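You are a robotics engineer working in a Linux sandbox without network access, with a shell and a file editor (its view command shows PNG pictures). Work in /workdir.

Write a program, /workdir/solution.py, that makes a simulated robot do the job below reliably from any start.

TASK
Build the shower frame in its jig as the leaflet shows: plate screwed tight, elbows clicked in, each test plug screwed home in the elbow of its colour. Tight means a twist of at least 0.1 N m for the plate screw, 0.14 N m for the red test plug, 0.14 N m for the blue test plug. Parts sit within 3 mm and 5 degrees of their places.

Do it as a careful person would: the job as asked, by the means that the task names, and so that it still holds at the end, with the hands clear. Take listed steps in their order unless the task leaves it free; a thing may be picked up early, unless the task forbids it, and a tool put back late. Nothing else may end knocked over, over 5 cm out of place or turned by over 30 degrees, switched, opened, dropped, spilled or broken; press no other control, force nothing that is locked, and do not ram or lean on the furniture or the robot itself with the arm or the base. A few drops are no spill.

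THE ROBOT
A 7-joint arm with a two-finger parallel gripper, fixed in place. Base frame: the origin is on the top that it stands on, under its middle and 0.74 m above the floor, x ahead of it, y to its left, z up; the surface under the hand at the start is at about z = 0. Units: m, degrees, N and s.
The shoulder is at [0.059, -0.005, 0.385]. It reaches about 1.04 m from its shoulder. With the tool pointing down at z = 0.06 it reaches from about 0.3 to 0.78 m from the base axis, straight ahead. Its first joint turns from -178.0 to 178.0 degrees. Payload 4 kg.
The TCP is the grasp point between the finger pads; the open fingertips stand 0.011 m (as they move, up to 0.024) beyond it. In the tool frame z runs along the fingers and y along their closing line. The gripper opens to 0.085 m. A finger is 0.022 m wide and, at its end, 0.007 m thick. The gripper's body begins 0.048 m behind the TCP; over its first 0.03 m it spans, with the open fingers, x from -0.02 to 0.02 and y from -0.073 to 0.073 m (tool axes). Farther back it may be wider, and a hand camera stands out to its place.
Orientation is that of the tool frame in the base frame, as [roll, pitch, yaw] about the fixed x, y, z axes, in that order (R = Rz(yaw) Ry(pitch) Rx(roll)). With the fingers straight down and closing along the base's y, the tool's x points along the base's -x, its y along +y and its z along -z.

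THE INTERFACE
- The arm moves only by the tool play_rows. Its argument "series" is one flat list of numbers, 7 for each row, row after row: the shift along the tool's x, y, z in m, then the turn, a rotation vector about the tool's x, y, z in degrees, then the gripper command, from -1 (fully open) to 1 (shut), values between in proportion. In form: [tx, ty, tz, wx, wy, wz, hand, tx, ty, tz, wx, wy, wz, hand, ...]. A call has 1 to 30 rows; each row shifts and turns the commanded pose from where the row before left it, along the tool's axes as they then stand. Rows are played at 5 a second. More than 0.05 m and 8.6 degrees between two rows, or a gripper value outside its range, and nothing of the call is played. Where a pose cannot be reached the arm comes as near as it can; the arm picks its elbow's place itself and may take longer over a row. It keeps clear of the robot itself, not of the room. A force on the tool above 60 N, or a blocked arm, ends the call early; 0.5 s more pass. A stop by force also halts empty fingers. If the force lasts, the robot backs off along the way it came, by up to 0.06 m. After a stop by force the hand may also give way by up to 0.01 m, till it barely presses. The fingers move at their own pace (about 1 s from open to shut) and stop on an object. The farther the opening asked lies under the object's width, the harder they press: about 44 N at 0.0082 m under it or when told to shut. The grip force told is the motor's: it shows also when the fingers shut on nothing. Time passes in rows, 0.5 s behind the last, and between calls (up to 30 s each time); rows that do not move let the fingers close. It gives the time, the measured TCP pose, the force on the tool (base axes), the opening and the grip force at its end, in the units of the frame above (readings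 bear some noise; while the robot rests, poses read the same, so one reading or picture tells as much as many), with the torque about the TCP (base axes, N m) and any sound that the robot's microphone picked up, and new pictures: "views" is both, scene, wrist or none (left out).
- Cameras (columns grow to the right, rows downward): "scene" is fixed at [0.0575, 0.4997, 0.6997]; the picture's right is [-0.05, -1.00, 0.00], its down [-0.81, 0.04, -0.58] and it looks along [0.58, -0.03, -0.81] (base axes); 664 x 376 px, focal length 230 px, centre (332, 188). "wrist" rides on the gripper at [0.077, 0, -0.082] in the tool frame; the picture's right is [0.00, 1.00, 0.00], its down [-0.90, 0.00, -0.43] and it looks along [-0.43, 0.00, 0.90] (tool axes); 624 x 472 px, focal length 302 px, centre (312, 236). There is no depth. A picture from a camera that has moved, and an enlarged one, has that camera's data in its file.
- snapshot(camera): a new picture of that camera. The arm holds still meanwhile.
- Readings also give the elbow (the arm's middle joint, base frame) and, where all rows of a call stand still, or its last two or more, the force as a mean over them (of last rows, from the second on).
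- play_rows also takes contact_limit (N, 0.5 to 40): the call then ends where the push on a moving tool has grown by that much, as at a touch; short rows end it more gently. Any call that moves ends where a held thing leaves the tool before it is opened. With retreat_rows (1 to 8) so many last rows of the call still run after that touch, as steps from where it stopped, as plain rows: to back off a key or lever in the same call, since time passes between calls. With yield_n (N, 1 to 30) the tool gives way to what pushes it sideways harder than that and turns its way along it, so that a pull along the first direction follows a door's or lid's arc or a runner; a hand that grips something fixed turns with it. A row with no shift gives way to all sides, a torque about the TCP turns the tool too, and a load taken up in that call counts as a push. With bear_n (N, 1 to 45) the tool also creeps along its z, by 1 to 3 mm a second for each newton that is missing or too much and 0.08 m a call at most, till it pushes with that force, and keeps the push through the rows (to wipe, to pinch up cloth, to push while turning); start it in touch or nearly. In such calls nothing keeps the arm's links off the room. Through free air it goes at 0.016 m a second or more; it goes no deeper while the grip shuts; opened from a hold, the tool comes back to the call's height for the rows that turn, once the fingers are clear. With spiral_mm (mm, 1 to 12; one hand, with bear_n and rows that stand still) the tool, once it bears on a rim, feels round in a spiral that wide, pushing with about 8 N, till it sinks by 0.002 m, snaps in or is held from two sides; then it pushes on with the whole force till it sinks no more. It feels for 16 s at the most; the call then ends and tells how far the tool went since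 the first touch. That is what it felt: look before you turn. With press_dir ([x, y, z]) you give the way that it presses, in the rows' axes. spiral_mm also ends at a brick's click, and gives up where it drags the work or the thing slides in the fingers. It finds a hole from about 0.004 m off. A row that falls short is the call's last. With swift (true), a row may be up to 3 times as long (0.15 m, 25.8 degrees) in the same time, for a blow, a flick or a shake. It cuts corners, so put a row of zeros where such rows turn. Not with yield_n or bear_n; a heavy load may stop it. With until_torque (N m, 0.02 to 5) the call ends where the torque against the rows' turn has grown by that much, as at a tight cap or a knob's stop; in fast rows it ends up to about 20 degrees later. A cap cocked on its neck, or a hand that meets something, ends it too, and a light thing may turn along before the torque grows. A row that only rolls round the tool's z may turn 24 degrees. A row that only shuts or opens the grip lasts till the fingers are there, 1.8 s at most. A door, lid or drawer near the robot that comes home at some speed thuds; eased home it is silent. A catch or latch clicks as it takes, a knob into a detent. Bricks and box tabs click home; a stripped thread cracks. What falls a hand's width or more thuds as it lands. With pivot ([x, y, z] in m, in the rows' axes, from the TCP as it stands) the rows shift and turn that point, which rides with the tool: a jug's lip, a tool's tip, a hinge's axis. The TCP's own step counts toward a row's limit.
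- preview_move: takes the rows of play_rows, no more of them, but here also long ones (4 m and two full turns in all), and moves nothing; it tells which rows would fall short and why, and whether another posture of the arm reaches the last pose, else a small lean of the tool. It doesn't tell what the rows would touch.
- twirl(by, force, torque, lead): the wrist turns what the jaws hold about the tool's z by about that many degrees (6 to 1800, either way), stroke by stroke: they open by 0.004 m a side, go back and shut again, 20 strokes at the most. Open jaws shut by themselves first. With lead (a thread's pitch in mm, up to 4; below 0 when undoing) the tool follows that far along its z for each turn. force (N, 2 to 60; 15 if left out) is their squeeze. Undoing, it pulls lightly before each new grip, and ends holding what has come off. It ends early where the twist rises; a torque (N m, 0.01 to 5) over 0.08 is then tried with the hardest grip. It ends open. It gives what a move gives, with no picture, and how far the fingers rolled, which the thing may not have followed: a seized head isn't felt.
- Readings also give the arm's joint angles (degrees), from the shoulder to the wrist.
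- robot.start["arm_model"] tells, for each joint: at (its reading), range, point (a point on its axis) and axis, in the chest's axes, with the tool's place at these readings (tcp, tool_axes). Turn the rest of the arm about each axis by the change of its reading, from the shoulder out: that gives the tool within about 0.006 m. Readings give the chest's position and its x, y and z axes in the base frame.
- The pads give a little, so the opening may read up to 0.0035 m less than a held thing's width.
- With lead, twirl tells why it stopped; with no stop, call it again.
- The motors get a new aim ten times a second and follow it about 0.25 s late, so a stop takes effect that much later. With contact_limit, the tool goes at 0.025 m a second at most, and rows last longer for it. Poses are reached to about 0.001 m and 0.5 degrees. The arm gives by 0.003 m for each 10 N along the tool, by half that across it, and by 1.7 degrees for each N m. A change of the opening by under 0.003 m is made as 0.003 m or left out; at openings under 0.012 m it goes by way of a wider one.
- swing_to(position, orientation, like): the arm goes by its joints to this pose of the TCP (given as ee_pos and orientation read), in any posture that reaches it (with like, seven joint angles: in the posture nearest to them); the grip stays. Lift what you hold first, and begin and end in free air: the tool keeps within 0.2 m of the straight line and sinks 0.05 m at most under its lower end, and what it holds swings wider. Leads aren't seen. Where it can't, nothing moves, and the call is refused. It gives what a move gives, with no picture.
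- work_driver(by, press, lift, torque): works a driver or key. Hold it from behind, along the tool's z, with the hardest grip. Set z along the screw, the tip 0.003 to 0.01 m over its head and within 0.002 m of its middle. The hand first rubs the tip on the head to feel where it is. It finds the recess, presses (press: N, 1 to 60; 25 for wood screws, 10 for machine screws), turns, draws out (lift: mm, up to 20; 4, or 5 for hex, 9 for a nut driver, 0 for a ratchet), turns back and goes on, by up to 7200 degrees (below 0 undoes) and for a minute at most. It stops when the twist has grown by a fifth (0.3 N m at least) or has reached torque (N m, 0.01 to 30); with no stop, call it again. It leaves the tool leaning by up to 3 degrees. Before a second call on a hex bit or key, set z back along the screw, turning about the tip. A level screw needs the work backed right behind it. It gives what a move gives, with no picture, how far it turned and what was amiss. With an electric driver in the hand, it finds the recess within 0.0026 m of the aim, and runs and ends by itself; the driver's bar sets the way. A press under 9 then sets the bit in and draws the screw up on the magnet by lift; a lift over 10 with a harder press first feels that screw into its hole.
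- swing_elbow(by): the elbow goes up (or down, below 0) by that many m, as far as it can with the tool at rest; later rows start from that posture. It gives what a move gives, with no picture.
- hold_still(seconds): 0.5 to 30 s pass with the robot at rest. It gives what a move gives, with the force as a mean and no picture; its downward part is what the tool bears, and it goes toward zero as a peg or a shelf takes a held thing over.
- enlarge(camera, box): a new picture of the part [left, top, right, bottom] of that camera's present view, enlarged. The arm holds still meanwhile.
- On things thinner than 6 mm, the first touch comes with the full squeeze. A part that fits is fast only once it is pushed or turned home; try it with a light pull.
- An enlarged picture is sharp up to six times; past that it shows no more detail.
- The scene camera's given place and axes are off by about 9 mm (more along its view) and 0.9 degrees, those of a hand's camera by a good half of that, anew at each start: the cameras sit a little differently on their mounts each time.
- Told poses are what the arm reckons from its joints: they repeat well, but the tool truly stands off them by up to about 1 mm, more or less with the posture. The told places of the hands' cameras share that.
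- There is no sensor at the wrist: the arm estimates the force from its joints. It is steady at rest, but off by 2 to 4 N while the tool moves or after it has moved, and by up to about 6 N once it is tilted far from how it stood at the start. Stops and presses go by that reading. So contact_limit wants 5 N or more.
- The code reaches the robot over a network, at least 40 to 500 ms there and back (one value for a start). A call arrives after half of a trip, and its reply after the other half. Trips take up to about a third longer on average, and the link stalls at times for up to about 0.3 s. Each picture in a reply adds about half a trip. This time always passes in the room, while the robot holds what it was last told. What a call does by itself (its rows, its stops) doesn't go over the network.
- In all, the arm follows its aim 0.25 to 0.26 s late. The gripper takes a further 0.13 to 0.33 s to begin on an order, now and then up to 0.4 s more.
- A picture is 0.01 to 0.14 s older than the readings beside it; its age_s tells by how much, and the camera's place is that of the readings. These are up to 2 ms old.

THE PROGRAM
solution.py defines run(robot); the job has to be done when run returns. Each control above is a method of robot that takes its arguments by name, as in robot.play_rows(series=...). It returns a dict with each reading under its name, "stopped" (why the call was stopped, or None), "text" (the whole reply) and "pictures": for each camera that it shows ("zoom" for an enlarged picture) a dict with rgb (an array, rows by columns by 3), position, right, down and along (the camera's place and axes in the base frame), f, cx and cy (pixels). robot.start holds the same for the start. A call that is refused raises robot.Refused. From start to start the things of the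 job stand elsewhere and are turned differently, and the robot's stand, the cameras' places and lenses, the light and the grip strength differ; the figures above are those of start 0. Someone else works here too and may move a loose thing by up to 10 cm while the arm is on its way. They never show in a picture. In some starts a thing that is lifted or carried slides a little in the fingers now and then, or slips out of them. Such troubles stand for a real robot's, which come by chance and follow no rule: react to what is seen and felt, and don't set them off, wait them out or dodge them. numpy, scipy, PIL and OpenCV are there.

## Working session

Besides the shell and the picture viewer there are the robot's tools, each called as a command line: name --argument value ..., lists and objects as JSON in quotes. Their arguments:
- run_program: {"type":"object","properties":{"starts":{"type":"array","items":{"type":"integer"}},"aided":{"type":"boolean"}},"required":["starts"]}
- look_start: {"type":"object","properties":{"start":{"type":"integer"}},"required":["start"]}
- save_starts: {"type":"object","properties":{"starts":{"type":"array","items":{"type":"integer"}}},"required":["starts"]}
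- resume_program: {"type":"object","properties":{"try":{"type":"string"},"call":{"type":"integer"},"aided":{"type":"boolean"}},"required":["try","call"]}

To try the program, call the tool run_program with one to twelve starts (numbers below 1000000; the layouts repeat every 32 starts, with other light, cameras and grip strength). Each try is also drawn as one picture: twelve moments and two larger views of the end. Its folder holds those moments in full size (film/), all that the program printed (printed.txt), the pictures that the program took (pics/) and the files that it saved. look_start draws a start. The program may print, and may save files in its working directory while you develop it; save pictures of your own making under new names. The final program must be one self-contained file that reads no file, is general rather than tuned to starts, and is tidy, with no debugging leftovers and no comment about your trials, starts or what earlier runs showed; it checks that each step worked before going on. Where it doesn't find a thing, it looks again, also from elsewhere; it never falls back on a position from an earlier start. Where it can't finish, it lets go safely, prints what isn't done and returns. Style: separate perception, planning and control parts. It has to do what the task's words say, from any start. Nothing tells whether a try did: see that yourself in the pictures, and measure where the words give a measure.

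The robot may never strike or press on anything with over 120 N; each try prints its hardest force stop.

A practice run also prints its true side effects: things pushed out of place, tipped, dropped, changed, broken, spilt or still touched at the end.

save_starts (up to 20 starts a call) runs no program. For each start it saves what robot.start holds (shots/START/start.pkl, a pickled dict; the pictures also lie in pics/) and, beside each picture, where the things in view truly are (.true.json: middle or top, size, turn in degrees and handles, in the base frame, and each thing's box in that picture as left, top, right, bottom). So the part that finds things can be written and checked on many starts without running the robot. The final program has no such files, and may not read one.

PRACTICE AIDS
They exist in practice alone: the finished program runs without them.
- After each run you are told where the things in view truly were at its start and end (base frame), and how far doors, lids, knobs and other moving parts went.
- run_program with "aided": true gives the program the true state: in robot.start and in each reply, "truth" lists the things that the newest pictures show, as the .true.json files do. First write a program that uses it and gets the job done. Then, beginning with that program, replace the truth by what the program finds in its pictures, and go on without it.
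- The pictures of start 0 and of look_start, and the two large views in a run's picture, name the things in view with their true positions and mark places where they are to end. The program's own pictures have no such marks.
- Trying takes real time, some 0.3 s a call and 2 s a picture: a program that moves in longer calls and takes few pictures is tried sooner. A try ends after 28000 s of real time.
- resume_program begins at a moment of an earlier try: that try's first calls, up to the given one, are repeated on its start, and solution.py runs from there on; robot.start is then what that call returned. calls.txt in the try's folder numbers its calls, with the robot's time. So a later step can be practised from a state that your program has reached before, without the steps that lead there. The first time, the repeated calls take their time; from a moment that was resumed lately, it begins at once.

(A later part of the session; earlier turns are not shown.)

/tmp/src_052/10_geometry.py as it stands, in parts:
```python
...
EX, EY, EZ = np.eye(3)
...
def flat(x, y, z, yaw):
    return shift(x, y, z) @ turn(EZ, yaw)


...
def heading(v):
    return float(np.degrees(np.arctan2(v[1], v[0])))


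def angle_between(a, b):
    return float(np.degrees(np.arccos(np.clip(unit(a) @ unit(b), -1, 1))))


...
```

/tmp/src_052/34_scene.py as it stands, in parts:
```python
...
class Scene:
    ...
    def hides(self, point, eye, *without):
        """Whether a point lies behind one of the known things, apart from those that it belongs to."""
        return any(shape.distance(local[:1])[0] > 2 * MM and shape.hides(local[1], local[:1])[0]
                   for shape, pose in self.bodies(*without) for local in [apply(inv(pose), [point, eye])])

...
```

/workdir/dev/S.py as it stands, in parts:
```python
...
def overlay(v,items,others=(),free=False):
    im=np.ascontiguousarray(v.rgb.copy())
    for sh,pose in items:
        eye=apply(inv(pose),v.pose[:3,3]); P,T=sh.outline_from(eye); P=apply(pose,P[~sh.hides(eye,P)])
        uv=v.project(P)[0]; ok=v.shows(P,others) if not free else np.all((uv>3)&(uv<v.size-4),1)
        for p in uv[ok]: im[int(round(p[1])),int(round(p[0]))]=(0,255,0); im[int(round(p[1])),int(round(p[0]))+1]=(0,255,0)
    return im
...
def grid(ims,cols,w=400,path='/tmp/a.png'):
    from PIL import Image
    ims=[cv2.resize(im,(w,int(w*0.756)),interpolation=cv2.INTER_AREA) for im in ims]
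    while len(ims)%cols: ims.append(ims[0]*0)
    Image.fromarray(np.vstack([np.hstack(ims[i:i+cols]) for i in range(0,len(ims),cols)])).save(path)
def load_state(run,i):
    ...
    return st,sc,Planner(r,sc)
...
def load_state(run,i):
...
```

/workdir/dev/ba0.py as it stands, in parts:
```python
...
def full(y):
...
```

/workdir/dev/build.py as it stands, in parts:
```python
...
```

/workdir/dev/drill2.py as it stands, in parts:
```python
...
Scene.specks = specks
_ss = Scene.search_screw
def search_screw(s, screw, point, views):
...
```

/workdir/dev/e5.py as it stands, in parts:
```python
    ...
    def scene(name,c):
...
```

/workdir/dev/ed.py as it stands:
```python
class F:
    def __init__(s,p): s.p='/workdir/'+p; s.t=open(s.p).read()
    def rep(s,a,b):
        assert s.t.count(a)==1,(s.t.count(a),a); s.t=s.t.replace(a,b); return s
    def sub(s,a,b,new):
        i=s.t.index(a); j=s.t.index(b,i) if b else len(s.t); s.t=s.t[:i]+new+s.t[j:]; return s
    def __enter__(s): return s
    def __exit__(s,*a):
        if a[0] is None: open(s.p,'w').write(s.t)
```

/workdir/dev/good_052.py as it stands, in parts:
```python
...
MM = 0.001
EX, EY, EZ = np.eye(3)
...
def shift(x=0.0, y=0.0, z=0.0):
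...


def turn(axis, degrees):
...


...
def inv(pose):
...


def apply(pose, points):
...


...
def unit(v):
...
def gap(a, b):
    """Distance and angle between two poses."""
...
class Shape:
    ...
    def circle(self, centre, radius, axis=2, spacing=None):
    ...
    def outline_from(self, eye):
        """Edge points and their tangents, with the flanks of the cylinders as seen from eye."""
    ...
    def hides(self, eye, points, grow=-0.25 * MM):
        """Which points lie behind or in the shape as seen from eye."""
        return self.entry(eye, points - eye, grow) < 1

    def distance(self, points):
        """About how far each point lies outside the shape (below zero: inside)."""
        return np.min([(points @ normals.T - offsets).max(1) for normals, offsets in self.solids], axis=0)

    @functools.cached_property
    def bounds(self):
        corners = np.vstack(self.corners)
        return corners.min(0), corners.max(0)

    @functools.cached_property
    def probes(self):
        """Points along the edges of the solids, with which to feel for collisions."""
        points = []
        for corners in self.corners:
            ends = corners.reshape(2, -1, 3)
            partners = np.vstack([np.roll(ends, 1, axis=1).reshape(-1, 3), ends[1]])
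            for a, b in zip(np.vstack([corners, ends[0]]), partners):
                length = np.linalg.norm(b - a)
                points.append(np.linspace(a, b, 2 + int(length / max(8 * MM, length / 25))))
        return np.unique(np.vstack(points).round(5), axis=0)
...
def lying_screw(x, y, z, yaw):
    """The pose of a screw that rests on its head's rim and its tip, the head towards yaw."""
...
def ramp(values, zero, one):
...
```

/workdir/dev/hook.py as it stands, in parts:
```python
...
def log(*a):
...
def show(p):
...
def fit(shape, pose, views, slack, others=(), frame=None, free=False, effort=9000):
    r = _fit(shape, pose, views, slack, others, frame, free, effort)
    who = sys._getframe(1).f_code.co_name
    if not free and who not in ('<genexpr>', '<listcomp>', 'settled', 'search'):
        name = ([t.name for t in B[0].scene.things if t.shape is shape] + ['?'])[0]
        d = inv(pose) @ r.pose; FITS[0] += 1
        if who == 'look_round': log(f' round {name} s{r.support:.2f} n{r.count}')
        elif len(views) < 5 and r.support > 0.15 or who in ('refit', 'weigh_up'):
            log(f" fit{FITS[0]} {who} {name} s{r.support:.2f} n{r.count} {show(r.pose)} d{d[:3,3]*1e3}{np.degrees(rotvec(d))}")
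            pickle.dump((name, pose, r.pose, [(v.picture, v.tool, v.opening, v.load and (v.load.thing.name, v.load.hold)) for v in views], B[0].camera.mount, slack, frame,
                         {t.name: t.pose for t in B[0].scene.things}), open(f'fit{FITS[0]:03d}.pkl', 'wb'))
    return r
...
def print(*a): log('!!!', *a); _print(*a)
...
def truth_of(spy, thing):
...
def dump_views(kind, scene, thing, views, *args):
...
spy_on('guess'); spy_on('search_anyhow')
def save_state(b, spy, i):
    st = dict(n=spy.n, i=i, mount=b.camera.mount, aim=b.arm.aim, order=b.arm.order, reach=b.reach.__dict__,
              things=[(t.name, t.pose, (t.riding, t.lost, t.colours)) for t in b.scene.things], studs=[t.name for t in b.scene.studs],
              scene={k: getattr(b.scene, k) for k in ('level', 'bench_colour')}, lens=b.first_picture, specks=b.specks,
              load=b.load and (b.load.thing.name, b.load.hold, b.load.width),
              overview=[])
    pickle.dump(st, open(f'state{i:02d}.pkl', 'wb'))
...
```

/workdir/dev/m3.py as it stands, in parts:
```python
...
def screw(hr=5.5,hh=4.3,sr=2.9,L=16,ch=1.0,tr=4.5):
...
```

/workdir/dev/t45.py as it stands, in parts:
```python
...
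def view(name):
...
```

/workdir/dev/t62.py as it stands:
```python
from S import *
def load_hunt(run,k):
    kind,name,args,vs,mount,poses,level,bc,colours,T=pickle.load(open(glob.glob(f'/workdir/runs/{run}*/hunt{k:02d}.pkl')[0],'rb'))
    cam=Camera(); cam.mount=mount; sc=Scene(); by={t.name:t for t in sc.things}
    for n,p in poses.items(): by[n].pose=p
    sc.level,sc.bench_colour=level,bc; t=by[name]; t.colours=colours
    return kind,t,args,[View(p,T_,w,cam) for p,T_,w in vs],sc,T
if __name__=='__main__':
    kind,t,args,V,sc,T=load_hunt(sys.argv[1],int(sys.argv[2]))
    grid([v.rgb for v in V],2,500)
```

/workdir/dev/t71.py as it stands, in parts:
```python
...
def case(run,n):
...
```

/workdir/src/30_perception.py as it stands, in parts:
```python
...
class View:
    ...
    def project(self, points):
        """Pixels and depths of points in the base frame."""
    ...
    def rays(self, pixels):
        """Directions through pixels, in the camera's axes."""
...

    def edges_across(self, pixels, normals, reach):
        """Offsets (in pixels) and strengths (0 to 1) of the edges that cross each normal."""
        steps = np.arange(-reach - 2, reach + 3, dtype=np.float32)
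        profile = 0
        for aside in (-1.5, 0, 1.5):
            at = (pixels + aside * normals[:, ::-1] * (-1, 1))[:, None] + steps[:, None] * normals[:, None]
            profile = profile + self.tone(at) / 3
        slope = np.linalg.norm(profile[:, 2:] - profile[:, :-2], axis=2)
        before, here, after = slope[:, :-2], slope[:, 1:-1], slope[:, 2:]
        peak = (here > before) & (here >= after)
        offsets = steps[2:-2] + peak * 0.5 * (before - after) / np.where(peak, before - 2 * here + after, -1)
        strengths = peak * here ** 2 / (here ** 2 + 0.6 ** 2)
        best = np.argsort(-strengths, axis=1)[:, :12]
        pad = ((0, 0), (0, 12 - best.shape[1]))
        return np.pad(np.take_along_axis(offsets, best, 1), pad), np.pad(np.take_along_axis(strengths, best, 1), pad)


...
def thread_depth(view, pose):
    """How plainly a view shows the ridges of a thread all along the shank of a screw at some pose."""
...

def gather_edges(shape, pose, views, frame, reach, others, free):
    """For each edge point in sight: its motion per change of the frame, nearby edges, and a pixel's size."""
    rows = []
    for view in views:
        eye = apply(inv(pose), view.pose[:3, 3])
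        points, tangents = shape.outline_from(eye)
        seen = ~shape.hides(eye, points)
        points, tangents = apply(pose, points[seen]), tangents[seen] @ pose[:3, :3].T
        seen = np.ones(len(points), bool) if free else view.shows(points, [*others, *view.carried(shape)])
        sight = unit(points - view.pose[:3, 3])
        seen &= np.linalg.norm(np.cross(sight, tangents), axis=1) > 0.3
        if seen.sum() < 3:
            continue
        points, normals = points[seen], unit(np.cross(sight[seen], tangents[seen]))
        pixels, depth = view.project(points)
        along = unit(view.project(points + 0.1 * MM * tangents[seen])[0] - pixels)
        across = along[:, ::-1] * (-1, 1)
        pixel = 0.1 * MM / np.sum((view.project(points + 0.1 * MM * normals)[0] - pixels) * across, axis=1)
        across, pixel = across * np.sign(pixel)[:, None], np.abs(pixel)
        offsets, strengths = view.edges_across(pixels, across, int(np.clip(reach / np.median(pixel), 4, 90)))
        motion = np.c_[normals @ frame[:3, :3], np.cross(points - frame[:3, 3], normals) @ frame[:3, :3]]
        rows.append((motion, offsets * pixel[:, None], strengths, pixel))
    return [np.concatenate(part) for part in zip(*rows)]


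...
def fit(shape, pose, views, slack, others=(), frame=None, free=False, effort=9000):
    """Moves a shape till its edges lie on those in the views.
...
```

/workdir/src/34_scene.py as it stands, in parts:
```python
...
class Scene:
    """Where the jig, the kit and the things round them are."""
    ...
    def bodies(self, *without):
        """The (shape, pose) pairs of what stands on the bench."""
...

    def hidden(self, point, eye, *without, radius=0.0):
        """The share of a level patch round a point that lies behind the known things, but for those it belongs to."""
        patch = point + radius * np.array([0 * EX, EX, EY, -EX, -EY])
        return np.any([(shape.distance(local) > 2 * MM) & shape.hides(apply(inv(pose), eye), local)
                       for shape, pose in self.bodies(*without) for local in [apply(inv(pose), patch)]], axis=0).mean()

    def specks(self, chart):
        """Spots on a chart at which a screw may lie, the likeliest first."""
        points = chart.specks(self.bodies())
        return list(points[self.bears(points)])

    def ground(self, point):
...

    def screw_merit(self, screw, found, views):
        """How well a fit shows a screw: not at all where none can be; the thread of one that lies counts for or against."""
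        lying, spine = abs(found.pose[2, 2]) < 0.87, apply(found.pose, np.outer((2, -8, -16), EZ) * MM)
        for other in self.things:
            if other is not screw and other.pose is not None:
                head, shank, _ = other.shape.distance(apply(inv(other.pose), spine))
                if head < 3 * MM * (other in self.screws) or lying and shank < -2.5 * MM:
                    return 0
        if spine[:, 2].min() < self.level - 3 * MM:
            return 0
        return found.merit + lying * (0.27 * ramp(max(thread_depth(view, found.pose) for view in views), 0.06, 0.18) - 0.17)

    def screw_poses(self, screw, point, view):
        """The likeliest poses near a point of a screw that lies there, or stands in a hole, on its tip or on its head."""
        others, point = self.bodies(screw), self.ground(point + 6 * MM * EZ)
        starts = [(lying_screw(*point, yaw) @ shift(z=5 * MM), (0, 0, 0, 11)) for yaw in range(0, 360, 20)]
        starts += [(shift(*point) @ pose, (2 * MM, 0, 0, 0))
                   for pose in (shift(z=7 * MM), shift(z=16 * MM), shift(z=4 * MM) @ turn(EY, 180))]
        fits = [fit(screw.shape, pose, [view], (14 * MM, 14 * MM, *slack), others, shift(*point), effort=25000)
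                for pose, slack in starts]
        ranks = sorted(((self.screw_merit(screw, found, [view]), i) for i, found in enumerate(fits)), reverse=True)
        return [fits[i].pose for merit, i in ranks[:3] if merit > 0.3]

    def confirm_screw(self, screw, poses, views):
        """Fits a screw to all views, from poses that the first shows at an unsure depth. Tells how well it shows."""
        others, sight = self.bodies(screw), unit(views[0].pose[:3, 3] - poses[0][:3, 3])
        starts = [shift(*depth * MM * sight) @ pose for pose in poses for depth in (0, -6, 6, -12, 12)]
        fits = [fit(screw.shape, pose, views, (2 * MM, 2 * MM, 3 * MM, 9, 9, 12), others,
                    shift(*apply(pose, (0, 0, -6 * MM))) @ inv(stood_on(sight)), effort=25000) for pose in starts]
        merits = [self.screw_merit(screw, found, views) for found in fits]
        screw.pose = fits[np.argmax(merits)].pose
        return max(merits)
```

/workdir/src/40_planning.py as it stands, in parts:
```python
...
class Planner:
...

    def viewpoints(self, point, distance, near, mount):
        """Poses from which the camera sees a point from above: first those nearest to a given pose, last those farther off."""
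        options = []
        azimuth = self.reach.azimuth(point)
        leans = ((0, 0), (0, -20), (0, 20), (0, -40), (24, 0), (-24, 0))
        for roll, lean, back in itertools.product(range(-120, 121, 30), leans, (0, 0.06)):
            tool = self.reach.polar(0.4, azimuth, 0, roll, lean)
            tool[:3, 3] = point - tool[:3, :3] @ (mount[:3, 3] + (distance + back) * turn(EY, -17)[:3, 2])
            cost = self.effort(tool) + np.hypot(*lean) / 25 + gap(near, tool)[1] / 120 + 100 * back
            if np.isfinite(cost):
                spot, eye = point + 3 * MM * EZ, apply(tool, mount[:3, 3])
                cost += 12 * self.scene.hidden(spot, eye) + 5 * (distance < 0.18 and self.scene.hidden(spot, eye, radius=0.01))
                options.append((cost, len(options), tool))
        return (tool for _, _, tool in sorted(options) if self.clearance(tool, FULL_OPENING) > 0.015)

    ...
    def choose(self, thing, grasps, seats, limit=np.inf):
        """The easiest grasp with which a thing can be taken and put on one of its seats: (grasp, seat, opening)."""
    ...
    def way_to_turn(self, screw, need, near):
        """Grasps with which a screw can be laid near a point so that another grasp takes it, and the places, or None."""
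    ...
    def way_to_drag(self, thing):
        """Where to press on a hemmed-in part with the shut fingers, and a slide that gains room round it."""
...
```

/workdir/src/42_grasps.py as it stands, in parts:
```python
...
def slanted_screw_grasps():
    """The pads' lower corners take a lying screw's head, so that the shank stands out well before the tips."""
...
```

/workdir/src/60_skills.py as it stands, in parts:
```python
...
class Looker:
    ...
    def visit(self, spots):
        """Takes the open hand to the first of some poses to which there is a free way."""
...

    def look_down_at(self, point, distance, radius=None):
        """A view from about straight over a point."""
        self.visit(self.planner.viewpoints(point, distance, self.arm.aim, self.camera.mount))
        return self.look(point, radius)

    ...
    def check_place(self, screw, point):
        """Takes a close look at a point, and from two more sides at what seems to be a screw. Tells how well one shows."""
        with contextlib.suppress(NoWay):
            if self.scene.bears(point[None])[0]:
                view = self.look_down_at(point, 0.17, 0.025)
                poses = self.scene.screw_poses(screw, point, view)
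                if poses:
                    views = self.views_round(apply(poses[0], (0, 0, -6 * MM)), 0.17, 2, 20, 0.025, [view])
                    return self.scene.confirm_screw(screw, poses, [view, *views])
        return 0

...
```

```bash
cd /workdir/dev && cat > _e.py <<'E'
from ed import F
with F('src/30_perception.py') as f:
    f.rep('''    def edges_across(self, pixels, normals, reach):''','''    @functools.cached_property
    def lines(self):
        """The edges as complex numbers: of size 0 to 1 by their strength, of twice the angle at which they run."""
        down, right = np.gradient(self.tones / np.float32(4000), axis=(0, 1))
        squares = ((down - 1j * right) ** 2).sum(2)
        return ndimage.gaussian_filter(squares / (np.abs(squares) + 0.2 ** 2), 2.5)

    def edges_across(self, pixels, normals, reach):''')
    f.rep('''def gather_edges(''','''def best_place(shape, pose, view, count):
    """The few (score, pose) pairs to which a small shape may be slid on the level so that its edges lie on a view's."""
    eye = apply(inv(pose), view.pose[:3, 3])
    points, tangents = shape.outline_from(eye)
    seen = ~shape.hides(eye, points)
    pixels, ahead = (view.project(apply(pose, (points + step * tangents)[seen]))[0] for step in (0, 0.1 * MM))
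    origin = view.project(pose[None, :3, 3])[0][0]
    reach = int(np.abs(pixels - origin).max()) + 2
    template = np.zeros((2 * reach + 1,) * 2, np.complex64)
    np.add.at(template, tuple((pixels - origin + reach).round().astype(int).T[::-1]), (unit(ahead - pixels) @ (1, 1j)) ** 2)
    scores = sum(cv2.filter2D(part(view.lines), -1, part(template), borderType=cv2.BORDER_CONSTANT) for part in (np.real, np.imag))
    for _ in range(count):
        row, column = np.unravel_index(scores.argmax(), scores.shape)
        ray = view.pose[:3, :3] @ view.rays([(column, row)])[0]
        slide = view.pose[:3, 3] - pose[:3, 3]
        yield scores[row, column] / len(pixels), shift(*(slide - ray * slide[2] / ray[2])) @ pose
        cv2.circle(scores, (int(column), int(row)), reach // 3, 0, -1)


def gather_edges(''')
with F('src/34_scene.py') as f:
    f.sub('    def screw_merit(','    def confirm_screw(','''    def screw_merit(self, screw, found, views):
        """How well a fit shows a screw: not at all where none can be; the thread of one that lies counts for or against."""
        spine = apply(found.pose, np.outer((2, -7, -16), EZ) * MM)
        lying, sight = abs(found.pose[2, 2]) < 0.87, unit(views[0].pose[:3, 3] - spine[1])
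        gaps = {thing: thing.shape.distance(apply(inv(thing.pose), spine))
                for thing in self.things if thing is not screw and thing.pose is not None}
        borne = min(spine[:, 2].min() - self.level, *(gaps[thing].min() for thing in gaps if thing is not self.leaflet)) < 8 * MM
        sunk = spine[:, 2].min() < self.level - 3 * MM or any(head < 0 or lying and shank < -2.5 * MM for head, shank, _ in gaps.values())
        twin = any(np.linalg.norm(np.cross(sight, other.middle - spine[1])) < 5 * MM for other in self.screws if other in gaps)
        if sunk or twin or not borne:
            return 0
        return found.merit + lying * (0.27 * ramp(max(thread_depth(view, found.pose) for view in views), 0.06, 0.18) - 0.17)

    def screw_poses(self, screw, point, view):
        """The likeliest poses near a point of a screw that lies there, or stands in a hole, on its tip or on its head."""
        others, ground = self.bodies(screw), shift(*self.ground(point + 6 * MM * EZ))
        starts = [lying_screw(0, 0, 0, yaw) for yaw in range(0, 360, 10)]
        starts += [shift(z=7 * MM), shift(z=16 * MM), shift(z=4 * MM) @ turn(EY, 180)]
        places = [place for pose in starts for place in best_place(screw.shape, ground @ pose, view, 2)]
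        places = sorted(places[:-6], key=lambda place: -place[0])[:14] + places[-6:]
        fits = [fit(screw.shape, pose, [view], (2 * MM, 2 * MM, MM, 4, 4, 8), others, shift(*apply(pose, (0, 0, -6 * MM))))
                for _, pose in places]
        poses = []
        for merit, i in sorted(((self.screw_merit(screw, found, [view]), i) for i, found in enumerate(fits)), reverse=True):
            if merit > 0.3 and all(np.dot(gap(fits[i].pose, pose), (1, MM / 10)) > 3 * MM for pose in poses):
                poses.append(fits[i].pose)
        return poses[:3]

''')
E
python _e.py && cat > t73.py <<'E'
from t62 import *
import os
OLD={}; exec(open('/workdir/dev/good_052.py').read(),OLD)
fs=sorted(glob.glob('/workdir/runs/05[13]*/hunt*.pkl'))[int(sys.argv[1])::2]
for f in fs:
    run,k=f.split('/')[-2],int(f.split('hunt')[1][:-4])
    if os.path.getsize(f)>1.5e6: continue
    kind,t,args,V,sc,T=load_hunt(run,k)
    if kind!='screw': continue
    pt=args[0]; tr=[np.array(u['centre']) for u in T if u['name']=='plate screw']
    tr=[c for c in tr if all(o is t or o.pose is None or np.linalg.norm(o.middle-c)>0.006 for o in sc.screws)]
    tr=[c for c in tr if np.all((V[0].project(c[None])[0]>60)&(V[0].project(c[None])[0]<V[0].size-60))]
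    t0=time.process_time(); P=sc.screw_poses(t,pt,V[0]); t0=time.process_time()-t0
    def off(p,c): return np.linalg.norm(np.cross(unit(V[0].pose[:3,3]-c),apply(p,(0,0,-6*MM))-c))
    hit=[i for i,p in enumerate(P) if any(off(p,c)<0.005 for c in tr)]
    print(run[:3]+run[-3:],k,'true' if tr else 'none',len(P),hit[:1],'%.1f'%t0,np.round((tr[0]-pt)*1e3) if tr else '')
E
(OMP_NUM_THREADS=1 timeout 560 python t73.py 0 > /tmp/o0 2>&1 & OMP_NUM_THREADS=1 timeout 560 python t73.py 1 > /tmp/o1 2>&1; wait); cat /tmp/o0 /tmp/o1 | awk '{print $3,($4>0),$5}' | sort | uniq -c; cat /tmp/o0 /tmp/o1 | grep true | grep -v "\[0\]" | paste - - -; tail -2 /tmp/o0
```

```text
      1  0 
    198 none 0 []
     57 none 1 []
      1 true 0 []
     41 true 1 [0]
      3 true 1 [1]
      1 true 1 []
051179 28 true 0 [] 1.1 [-4. -3.  4.]	053178 19 true 3 [1] 1.9 [-2.  5.  4.]	053178 197 true 3 [1] 2.2 [28. -9. 10.]
053178 63 true 3 [1] 2.0 [13. 24.  7.]	053195 110 true 2 [] 2.0 [-33.   9.   4.]	
```

```bash
cd /workdir/dev && (OMP_NUM_THREADS=1 python t70.py 0 > /tmp/p0 2>&1 & OMP_NUM_THREADS=1 python t70.py 1 > /tmp/p1 2>&1; wait);  cat /tmp/p0 /tmp/p1 | sort -k4 | awk '($4<0.56 && $7>0) || ($4>=0.56 && $7<0.66)' | sed 's/ cpu.*//' | paste - - -; cat > t74.py <<'E'
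from t62 import *
L=[l.split() for f in ('/tmp/o0','/tmp/o1') for l in open(f) if len(l.split())>4]
L=[l for l in L if l[2]=='true' and l[4]!='[0]' or l[2]=='none' and int(l[3])>0]
R=[]
for l in L:
    kind,t,args,V,sc,T=load_hunt(l[0][:3]+'_start'+l[0][3:],int(l[1])); P=sc.screw_poses(t,args[0],V[0])
    m=sc.screw_merit(t,fit(t.shape,P[0],V,np.zeros(6),sc.bodies(t)),V) if P else 0
    R.append((l[2]=='true',m,l[0],l[1],overlay(V[0],[(t.shape,p) for p in P[:1]],sc.bodies(t))))
R.sort(key=lambda r:(-r[0],-r[1])); print([(r[2],r[3],round(float(r[1]),2)) for r in R[:18]]); print(np.round([r[1] for r in R[18:]],2))
grid([r[4] for r in R[:18]],6,280)
E
OMP_NUM_THREADS=1 python t74.py
```

```text
051178 1159 old 0.00 t79 new 0.36 z24.6 t7 d29.1/78	051178 677 old 0.00 t79 new 0.38 z37.7 t3 d37.7/80	053178 3994 old 0.17 t9 new 0.31 z92.8 t6 d4.1/14
053178 1145 old 0.28 t75 new 0.32 z14.6 t6 d17.8/70	053178 2712 old 0.32 t108 new 0.28 z81.4 t153 d4.2/70	055200 334 old 0.34 t85 new 0.28 z85.0 t10 d30.1/95
055200 1963 old 0.35 t62 new 0.43 z3.2 t170 d11.8/119	055200 3249 old 0.36 t95 new 0.22 z69.9 t159 d32.7/106	051178 2057 old 0.36 t96 new 0.45 z88.2 t84 d33.1/143
053178 1951 old 0.38 t168 new 0.42 z79.7 t5 d7.0/167	055200 249 old 0.41 t67 new 0.38 z15.7 t176 d6.6/115	053178 2036 old 0.42 t82 new 0.28 z19.1 t160 d12.8/79
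051178 1280 old 0.43 t69 new 0.50 z17.1 t4 d13.9/72	053197 633 old 0.45 t81 new 0.34 z15.3 t88 d6.9/8	055200 3607 old 0.46 t83 new 0.39 z83.0 t85 d5.4/12
051183 95 old 0.46 t85 new 0.82 z5.8 t81 d4.4/4	051177 320 old 0.46 t98 new 0.49 z16.5 t11 d9.7/89	053197 443 old 0.51 t79 new 0.85 z4.1 t180 d3.0/101
053178 1908 old 0.53 t90 new 0.31 z27.6 t7 d23.7/83	051181 219 old 0.59 t84 new 0.00 	051179 470 old 0.67 t81 new 0.00 
055202 95 old 0.77 t80 new 0.35 z17.9 t13 d13.8/91		
[('053178', '197', 0.76), ('053178', '19', 0.75), ('053178', '63', 0.6), ('053195', '110', 0.24), ('051179', '28', 0.0), ('053180', '12', 0.69), ('053181', '24', 0.65), ('053181', '26', 0.65), ('053178', '67', 0.56), ('053178', '188', 0.47), ('051184', '60', 0.44), ('053178', '91', 0.42), ('053178', '51', 0.42), ('051184', '96', 0.41), ('051184', '72', 0.41), ('053178', '179', 0.39), ('053178', '65', 0.37), ('053178', '5', 0.36)]
[0.35 0.35 0.35 0.34 0.32 0.32 0.32 0.3  0.3  0.3  0.29 0.29 0.29 0.28 0.28 0.28 0.28 0.28 0.27 0.27 0.27 0.27 0.27 0.27 0.27 0.27 0.27 0.26 0.26 0.26 0.25 0.25 0.25
 0.25 0.25 0.25 0.25 0.25 0.24 0.23 0.23 0.16 0.15 0.11]
```

View /tmp/a.png

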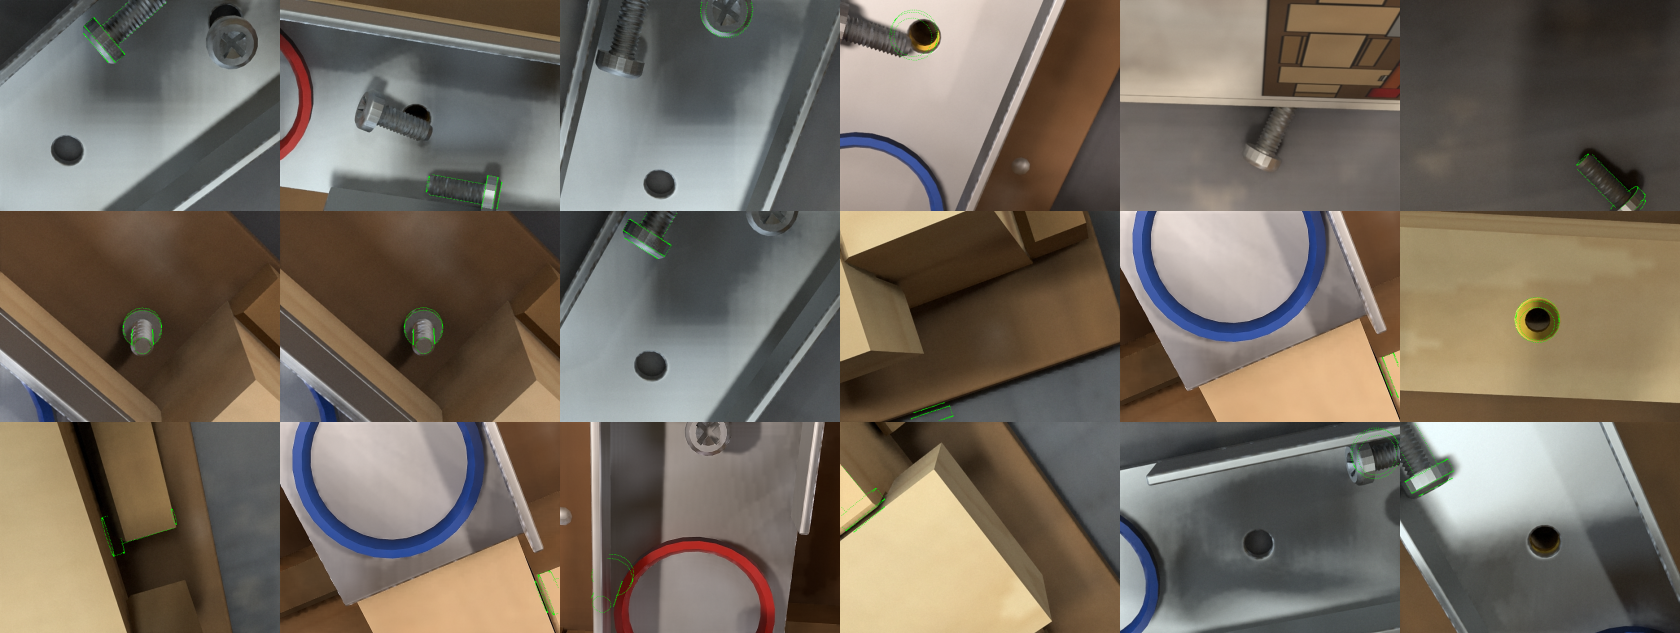

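```bash
cd /workdir/dev && cat > t72.py <<'E'
from t71 import *
ims=[]
for a,n in (('051179',470),('055202',95)):
  th,sc,point,V,p1=case(a,n)
  print(a,point*1e3, sc.ground(point+6*MM*EZ)*1e3, p1[:3,3]*1e3,[None if s.pose is None else s.middle*1e3 for s in sc.screws],th.name)
  f=fit(th.shape,p1,V[:1],np.zeros(6),sc.bodies(th)); print(f.support,f.count,sc.screw_merit(th,f,V[:1]))
  ims+=[overlay(v,[(th.shape,p1)],sc.bodies(th)) for v in V]
grid(ims,6,280,'/tmp/b.png')
E
OMP_NUM_THREADS=1 python t72.py
```

```text
051179 [533.8   12.72   0.34] [533.8   12.72   0.34] [524.83  11.85   5.18] [array([354.51,  89.84,  80.97]), None] second plate screw
0.409419810385125 240 0.509419810385125
055202 [403.   -28.     0.12] [403.   -28.     0.12] [400.81 -26.8    5.44] [array([489.01, -37.9 ,   4.33]), None] second plate screw
0.4971794523443538 278 0.5971794523443538
```

```bash
cd /workdir/dev && cat > t72.py <<'E'
from t71 import *
ims=[]
for a,n in (('051179',470),('055202',95)):
  th,sc,point,V,p1=case(a,n); view=V[0]
  ground=shift(*sc.ground(point+6*MM*EZ))
  starts = [lying_screw(0, 0, 0, yaw) for yaw in range(0, 360, 10)]
  places = sorted([place for pose in starts for place in best_place(th.shape, ground @ pose, view, 2)],key=lambda p:-p[0])
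  print([(round(float(s),2),round(gap(p,p1)[0]*1e3),round(angle_between(p[:3,2],p1[:3,2]))) for s,p in places[:14]])
  print([(i,round(float(s),2),round(gap(p,p1)[0]*1e3),round(angle_between(p[:3,2],p1[:3,2]))) for i,(s,p) in enumerate(places) if gap(p,p1)[0]<0.004 and angle_between(p[:3,2],p1[:3,2])<20])
  L=view.lines; hsv=np.stack([(np.angle(L)%(2*np.pi))/2/np.pi*180,np.full(L.shape,255),np.abs(L)*255],-1).astype(np.uint8)
  ims+=[overlay(view,[(th.shape,p) for s,p in places[:3]]),cv2.cvtColor(hsv,cv2.COLOR_HSV2RGB)]
grid(ims,4,400)
E
OMP_NUM_THREADS=1 python t72.py
```

```text
[(0.28, 20, 24), (0.28, 17, 24), (0.26, 17, 14), (0.24, 36, 65), (0.23, 29, 65), (0.23, 24, 14), (0.22, 36, 83), (0.22, 35, 74), (0.21, 29, 74), (0.21, 23, 34), (0.21, 19, 5), (0.21, 29, 5), (0.21, 36, 92), (0.2, 18, 34)]
[(26, 0.16, 1, 6), (56, 0.11, 3, 16)]
[(0.16, 31, 37), (0.16, 30, 61), (0.16, 28, 145), (0.16, 31, 27), (0.15, 1, 155), (0.15, 23, 61), (0.15, 35, 27), (0.15, 33, 145), (0.14, 1, 159), (0.14, 36, 37), (0.14, 1, 149), (0.13, 26, 51), (0.13, 29, 71), (0.13, 27, 71)]
[]
```

View /tmp/a.png

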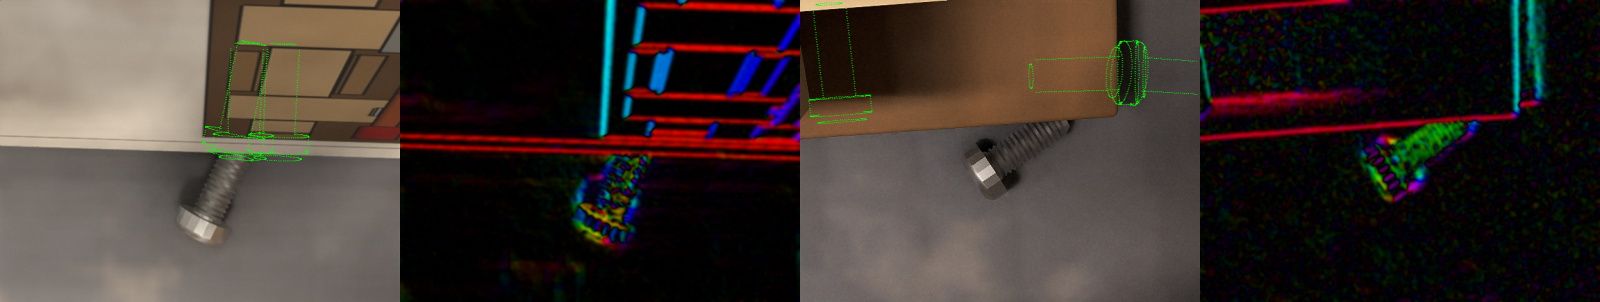

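```bash
cd /workdir/dev && cat > _e.py <<'E'
from ed import F
with F('src/30_perception.py') as f:
    f.sub('''    @functools.cached_property
    def lines(self):''','    def edges_across(','')
    f.sub('def best_place(','def gather_edges(','')
with F('src/34_scene.py') as f:
    f.sub('        starts = [lying_screw(0, 0, 0, yaw) for','        poses = []','''        starts = [(lying_screw(0, 0, 0, yaw) @ shift(z=5 * MM), (14 * MM, 14 * MM, 0, 0, 0, 11)) for yaw in range(0, 360, 20)]
        starts += [(shift(x * MM, y * MM) @ pose, (4 * MM, 4 * MM, 2 * MM, 0, 0, 0))
                   for x, y in itertools.product((-9, -3, 3, 9), repeat=2)
                   for pose in (shift(z=7 * MM), shift(z=16 * MM), shift(z=4 * MM) @ turn(EY, 180))]
        fits = [fit(screw.shape, ground @ pose, [view], slack, others, ground, effort=25000) for pose, slack in starts]
''')
    f.rep('''        return found.merit + lying * (0.27 * ramp(max(thread_depth(view, found.pose) for view in views), 0.06, 0.18) - 0.17)''',
'''        thread = ramp(max(thread_depth(view, found.pose) for view in views), 0.06, 0.18)
        return found.merit + (0.27 * thread - 0.17 if lying else -0.1)''')
E
python _e.py; (OMP_NUM_THREADS=1 python t70.py 0 > /tmp/p0 2>&1 & OMP_NUM_THREADS=1 python t70.py 1 > /tmp/p1 2>&1; wait);  cat /tmp/p0 /tmp/p1 | sort -k4 | awk '($4<0.56 && $7>0) || ($4>=0.56 && $7<0.66)' | sed 's/ cpu.*//' | paste - - -; tail -1 /tmp/p0
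```

```text
051178 1159 old 0.00 t79 new 0.36 z21.6 t79 d0.1/0	051178 677 old 0.00 t79 new 0.38 z33.2 t80 d12.0/1	053178 3994 old 0.17 t9 new 0.21 z92.7 t6 d4.1/14
053178 1951 old 0.38 t168 new 0.22 z92.8 t11 d7.6/158	051183 95 old 0.46 t85 new 0.82 z5.8 t81 d4.4/4	053197 443 old 0.51 t79 new 0.75 z4.1 t180 d3.0/101
051181 219 old 0.59 t84 new 0.00 	051182 150 old 0.67 t6 new 0.64 z22.3 t16 d0.6/20	
055200 71 old 0.62 t81 new 0.75 z6.0 t80 d0.2/1 cpu 2+1
```

```bash
cd /workdir/dev && (OMP_NUM_THREADS=1 timeout 570 python t73.py 0 > /tmp/o0 2>&1 & OMP_NUM_THREADS=1 timeout 570 python t73.py 1 > /tmp/o1 2>&1; wait); cat /tmp/o0 /tmp/o1 | awk '{print $3,($4>0),$5}' | sort | uniq -c; cat /tmp/o0 /tmp/o1 | grep true | grep -v "\[0\]" | paste - - -; tail -1 /tmp/o0
```

```text
(no output)
```

```bash
cd /workdir/dev && sed -i 's/^    t0=time.process_time(); P=/    if not tr: continue\n    t0=time.process_time(); P=/' t73.py && (OMP_NUM_THREADS=1 timeout 570 python -u t73.py 0 > /tmp/o0 2>&1 & OMP_NUM_THREADS=1 timeout 570 python -u t73.py 1 > /tmp/o1 2>&1; wait); cat /tmp/o0 /tmp/o1 | awk '{print $3,($4>0),$5}' | sort | uniq -c; cat /tmp/o0 /tmp/o1 | grep true | grep -v "\[0\]" | paste - - -; tail -1 /tmp/o0
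```

```text
     12 true 0 []
    106 true 1 [0]
      2 true 1 [1]
      1 true 1 []
051177 11 true 2 [1] 2.4 [ -5. -16.   3.]	051178 90 true 0 [] 2.1 [ 40. -28. -54.]	053178 112 true 1 [] 2.1 [ 14. -14.   7.]
053178 138 true 0 [] 1.8 [-20. -28.  10.]	053178 58 true 0 [] 1.9 [24. 17.  7.]	053178 84 true 0 [] 1.9 [ -4. -17.   7.]
053180 35 true 0 [] 2.0 [-19.   4.   3.]	053195 139 true 0 [] 1.9 [-33.   9.   4.]	053195 21 true 3 [1] 2.1 [-10.  -1.   6.]
051178 4 true 0 [] 2.3 [-18.  19.   6.]	053178 197 true 0 [] 1.9 [28. -9. 10.]	053178 206 true 0 [] 1.9 [ -4. -18.   7.]
053178 217 true 0 [] 1.8 [22. 13.  7.]	053178 63 true 0 [] 1.8 [13. 24.  7.]	053195 110 true 0 [] 2.0 [-33.   9.   4.]
053197 46 true 1 [0] 1.8 [-7.  1.  4.]
```

```bash
cd /workdir/dev && cat > t72.py <<'E'
from t71 import *
th,sc,point,V,p1=case('055200',164)
st,sc2,pl=load_state('055_start200',6); pl.scene=sc
for order in ((1,2,0),(2,1,0)):
    W=[V[i] for i in order]; P=sc.screw_poses(th,point,W[0]); m=sc.confirm_screw(th,P,W) if P else 0
    print(len(P),m,th.pose[:3,3]*1e3,heading(th.pose[:3,2]),angle_between(th.pose[:3,2],EZ))
cam=V[0].camera
for tool in itertools.islice(pl.viewpoints(point,0.17,V[0].tool,cam.mount),3):
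    eye=apply(tool,cam.mount[:3,3]); print(eye*1e3,sc.hidden(th.middle,eye,th,radius=0.008))
seats=[sc.stand.pose @ flat(x * MM, 0, 28 * MM, yaw) for x in (-22, 22) for yaw in range(0, 360, 15)]
G=slanted_screw_grasps(); t=time.time()
print('direct',pl.choose(th,G,seats) is not None); print('turn',pl.way_to_turn(th,G[0],seats[0][:3,3]) is not None,time.time()-t)
try: tool,slide=pl.way_to_drag(th); print('drag',tool[:3,3]*1e3,tool[:3,2],slide[:3,3]*1e3)
except NoWay as e: print(e)
print(time.time()-t)
E
OMP_NUM_THREADS=1 python t72.py
```

```text
1 0.7669938617742034 [547.22 -50.78   6.49] -154.2641675194502 87.99291634884274
1 0.795971219700534 [547.3  -50.67   6.25] -154.79326611215953 90.07895617950277
[557.36  -5.88 163.64] 0.4
[581.31 -15.28 163.64] 0.4
[524.57  -8.9  162.34] 0.2
direct False
turn False 12.445562601089478
drag [554.82 -65.96  28.11] [-0.33  0.59 -0.74] [ -0. -40.   0.]
16.68715238571167
```

```bash
cd /workdir/dev && cat > _e.py <<'E'
from ed import F
with F('src/34_scene.py') as f:
    f.sub('    def hidden(','    def specks(','''    def hidden(self, point, eye, *without, radius=0.0):
        """The share of a level patch round a point that lies behind the known things, but for those it belongs to."""
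        patch, behind = point + radius * np.array([0 * EX, EX, EY, -EX, -EY]), False
        for shape, pose in self.bodies(*without):
            local = apply(inv(pose), patch)
            distances = shape.distance(local)
            if distances[0] > 2 * MM:
                behind |= (distances > 0) & shape.hides(apply(inv(pose), eye), local)
        return np.mean(behind)

''')
with F('src/40_planning.py') as f:
    f.rep('''                cost += 12 * self.scene.hidden(spot, eye) + 5 * (distance < 0.18 and self.scene.hidden(spot, eye, radius=0.01))
''','''                cost += 12 * self.scene.hidden(spot, eye) + 10 * (patch and self.scene.hidden(spot, eye, radius=patch))
''')
    f.rep('def viewpoints(self, point, distance, near, mount):','def viewpoints(self, point, distance, near, mount, patch=0.0):')
    f.rep('''        """Poses from which the camera sees a point from above: first those nearest to a given pose, last those farther off."""''',
    '''        """Poses from which the camera sees a point, and a patch round it, from above; first those near a given pose."""''')
with F('src/60_skills.py') as f:
    f.rep('''    def look_down_at(self, point, distance, radius=None):
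        """A view from about straight over a point."""
        self.visit(self.planner.viewpoints(point, distance, self.arm.aim, self.camera.mount))''','''    def look_down_at(self, point, distance, radius=None, patch=0.0):
        """A view from about straight over a point."""
        self.visit(self.planner.viewpoints(point, distance, self.arm.aim, self.camera.mount, patch))''')
    f.rep("view = self.look_down_at(point, 0.17, 0.025)","view = self.look_down_at(point, 0.17, 0.025, 8 * MM)")
E
python _e.py; sed -i 's/V\[0\].tool,cam.mount),3)/V[0].tool,cam.mount,8*MM),3)/' t72.py; OMP_NUM_THREADS=1 python t72.py | sed -n 3,5p
```

```text
[539.52 -28.89 168.56] 0.0
[573.51 -84.68 167.09] 0.0
[ 589.73 -103.23  159.69] 0.0
```

```bash
cd /workdir/dev && python - <<'E'
from ed import F
with F('dev/drill2.py') as f:
    f.sub('_ss = Scene.search_screw',None,'')
with F('dev/hook.py') as f:
    f.rep("'settled', 'search')","'settled', 'search', 'screw_poses', 'confirm_screw')")
    f.rep("def save_state(",'''_poses, _confirm = Scene.screw_poses, Scene.confirm_screw
def screw_poses(s, screw, point, view):
    dump_views('screw', s, screw, [view], point); r = _poses(s, screw, point, view); log('   ->', *map(show, r)); return r
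def confirm_screw(s, screw, poses, views):
    dump_views('confirm', s, screw, views, poses[0][:3, 3]); r = _confirm(s, screw, poses, views); log(f'   => {r:.2f}', show(screw.pose), *truth_of(B[0].arm.robot, screw)); return r
Scene.screw_poses, Scene.confirm_screw = screw_poses, confirm_screw
def save_state(''')
E
cd /workdir && python dev/build.py dev/hook.py dev/drill2.py STOP=8 && cat dev/R
```

```text
#!/bin/bash
# R run : troubles, per-step call counts
for d in /workdir/runs/$1*; do echo "${d##*/} $(grep '^===' $d/log.txt | sed 's/=== \([0-9]*\).*call \([0-9]*\),.*/\2/' | awk 'NR>1{printf "%d ", $1-p}{p=$1}') $(grep '^===' $d/log.txt | tail -1 | grep -o 'cpu [0-9]*') sounds: $(grep -o 'heard.\{0,14\}' $d/log.txt | tr -cd 'a-z \n' | sed 's/heard *//' | cut -d' ' -f1 | tr '\n' ' ')"; done
```

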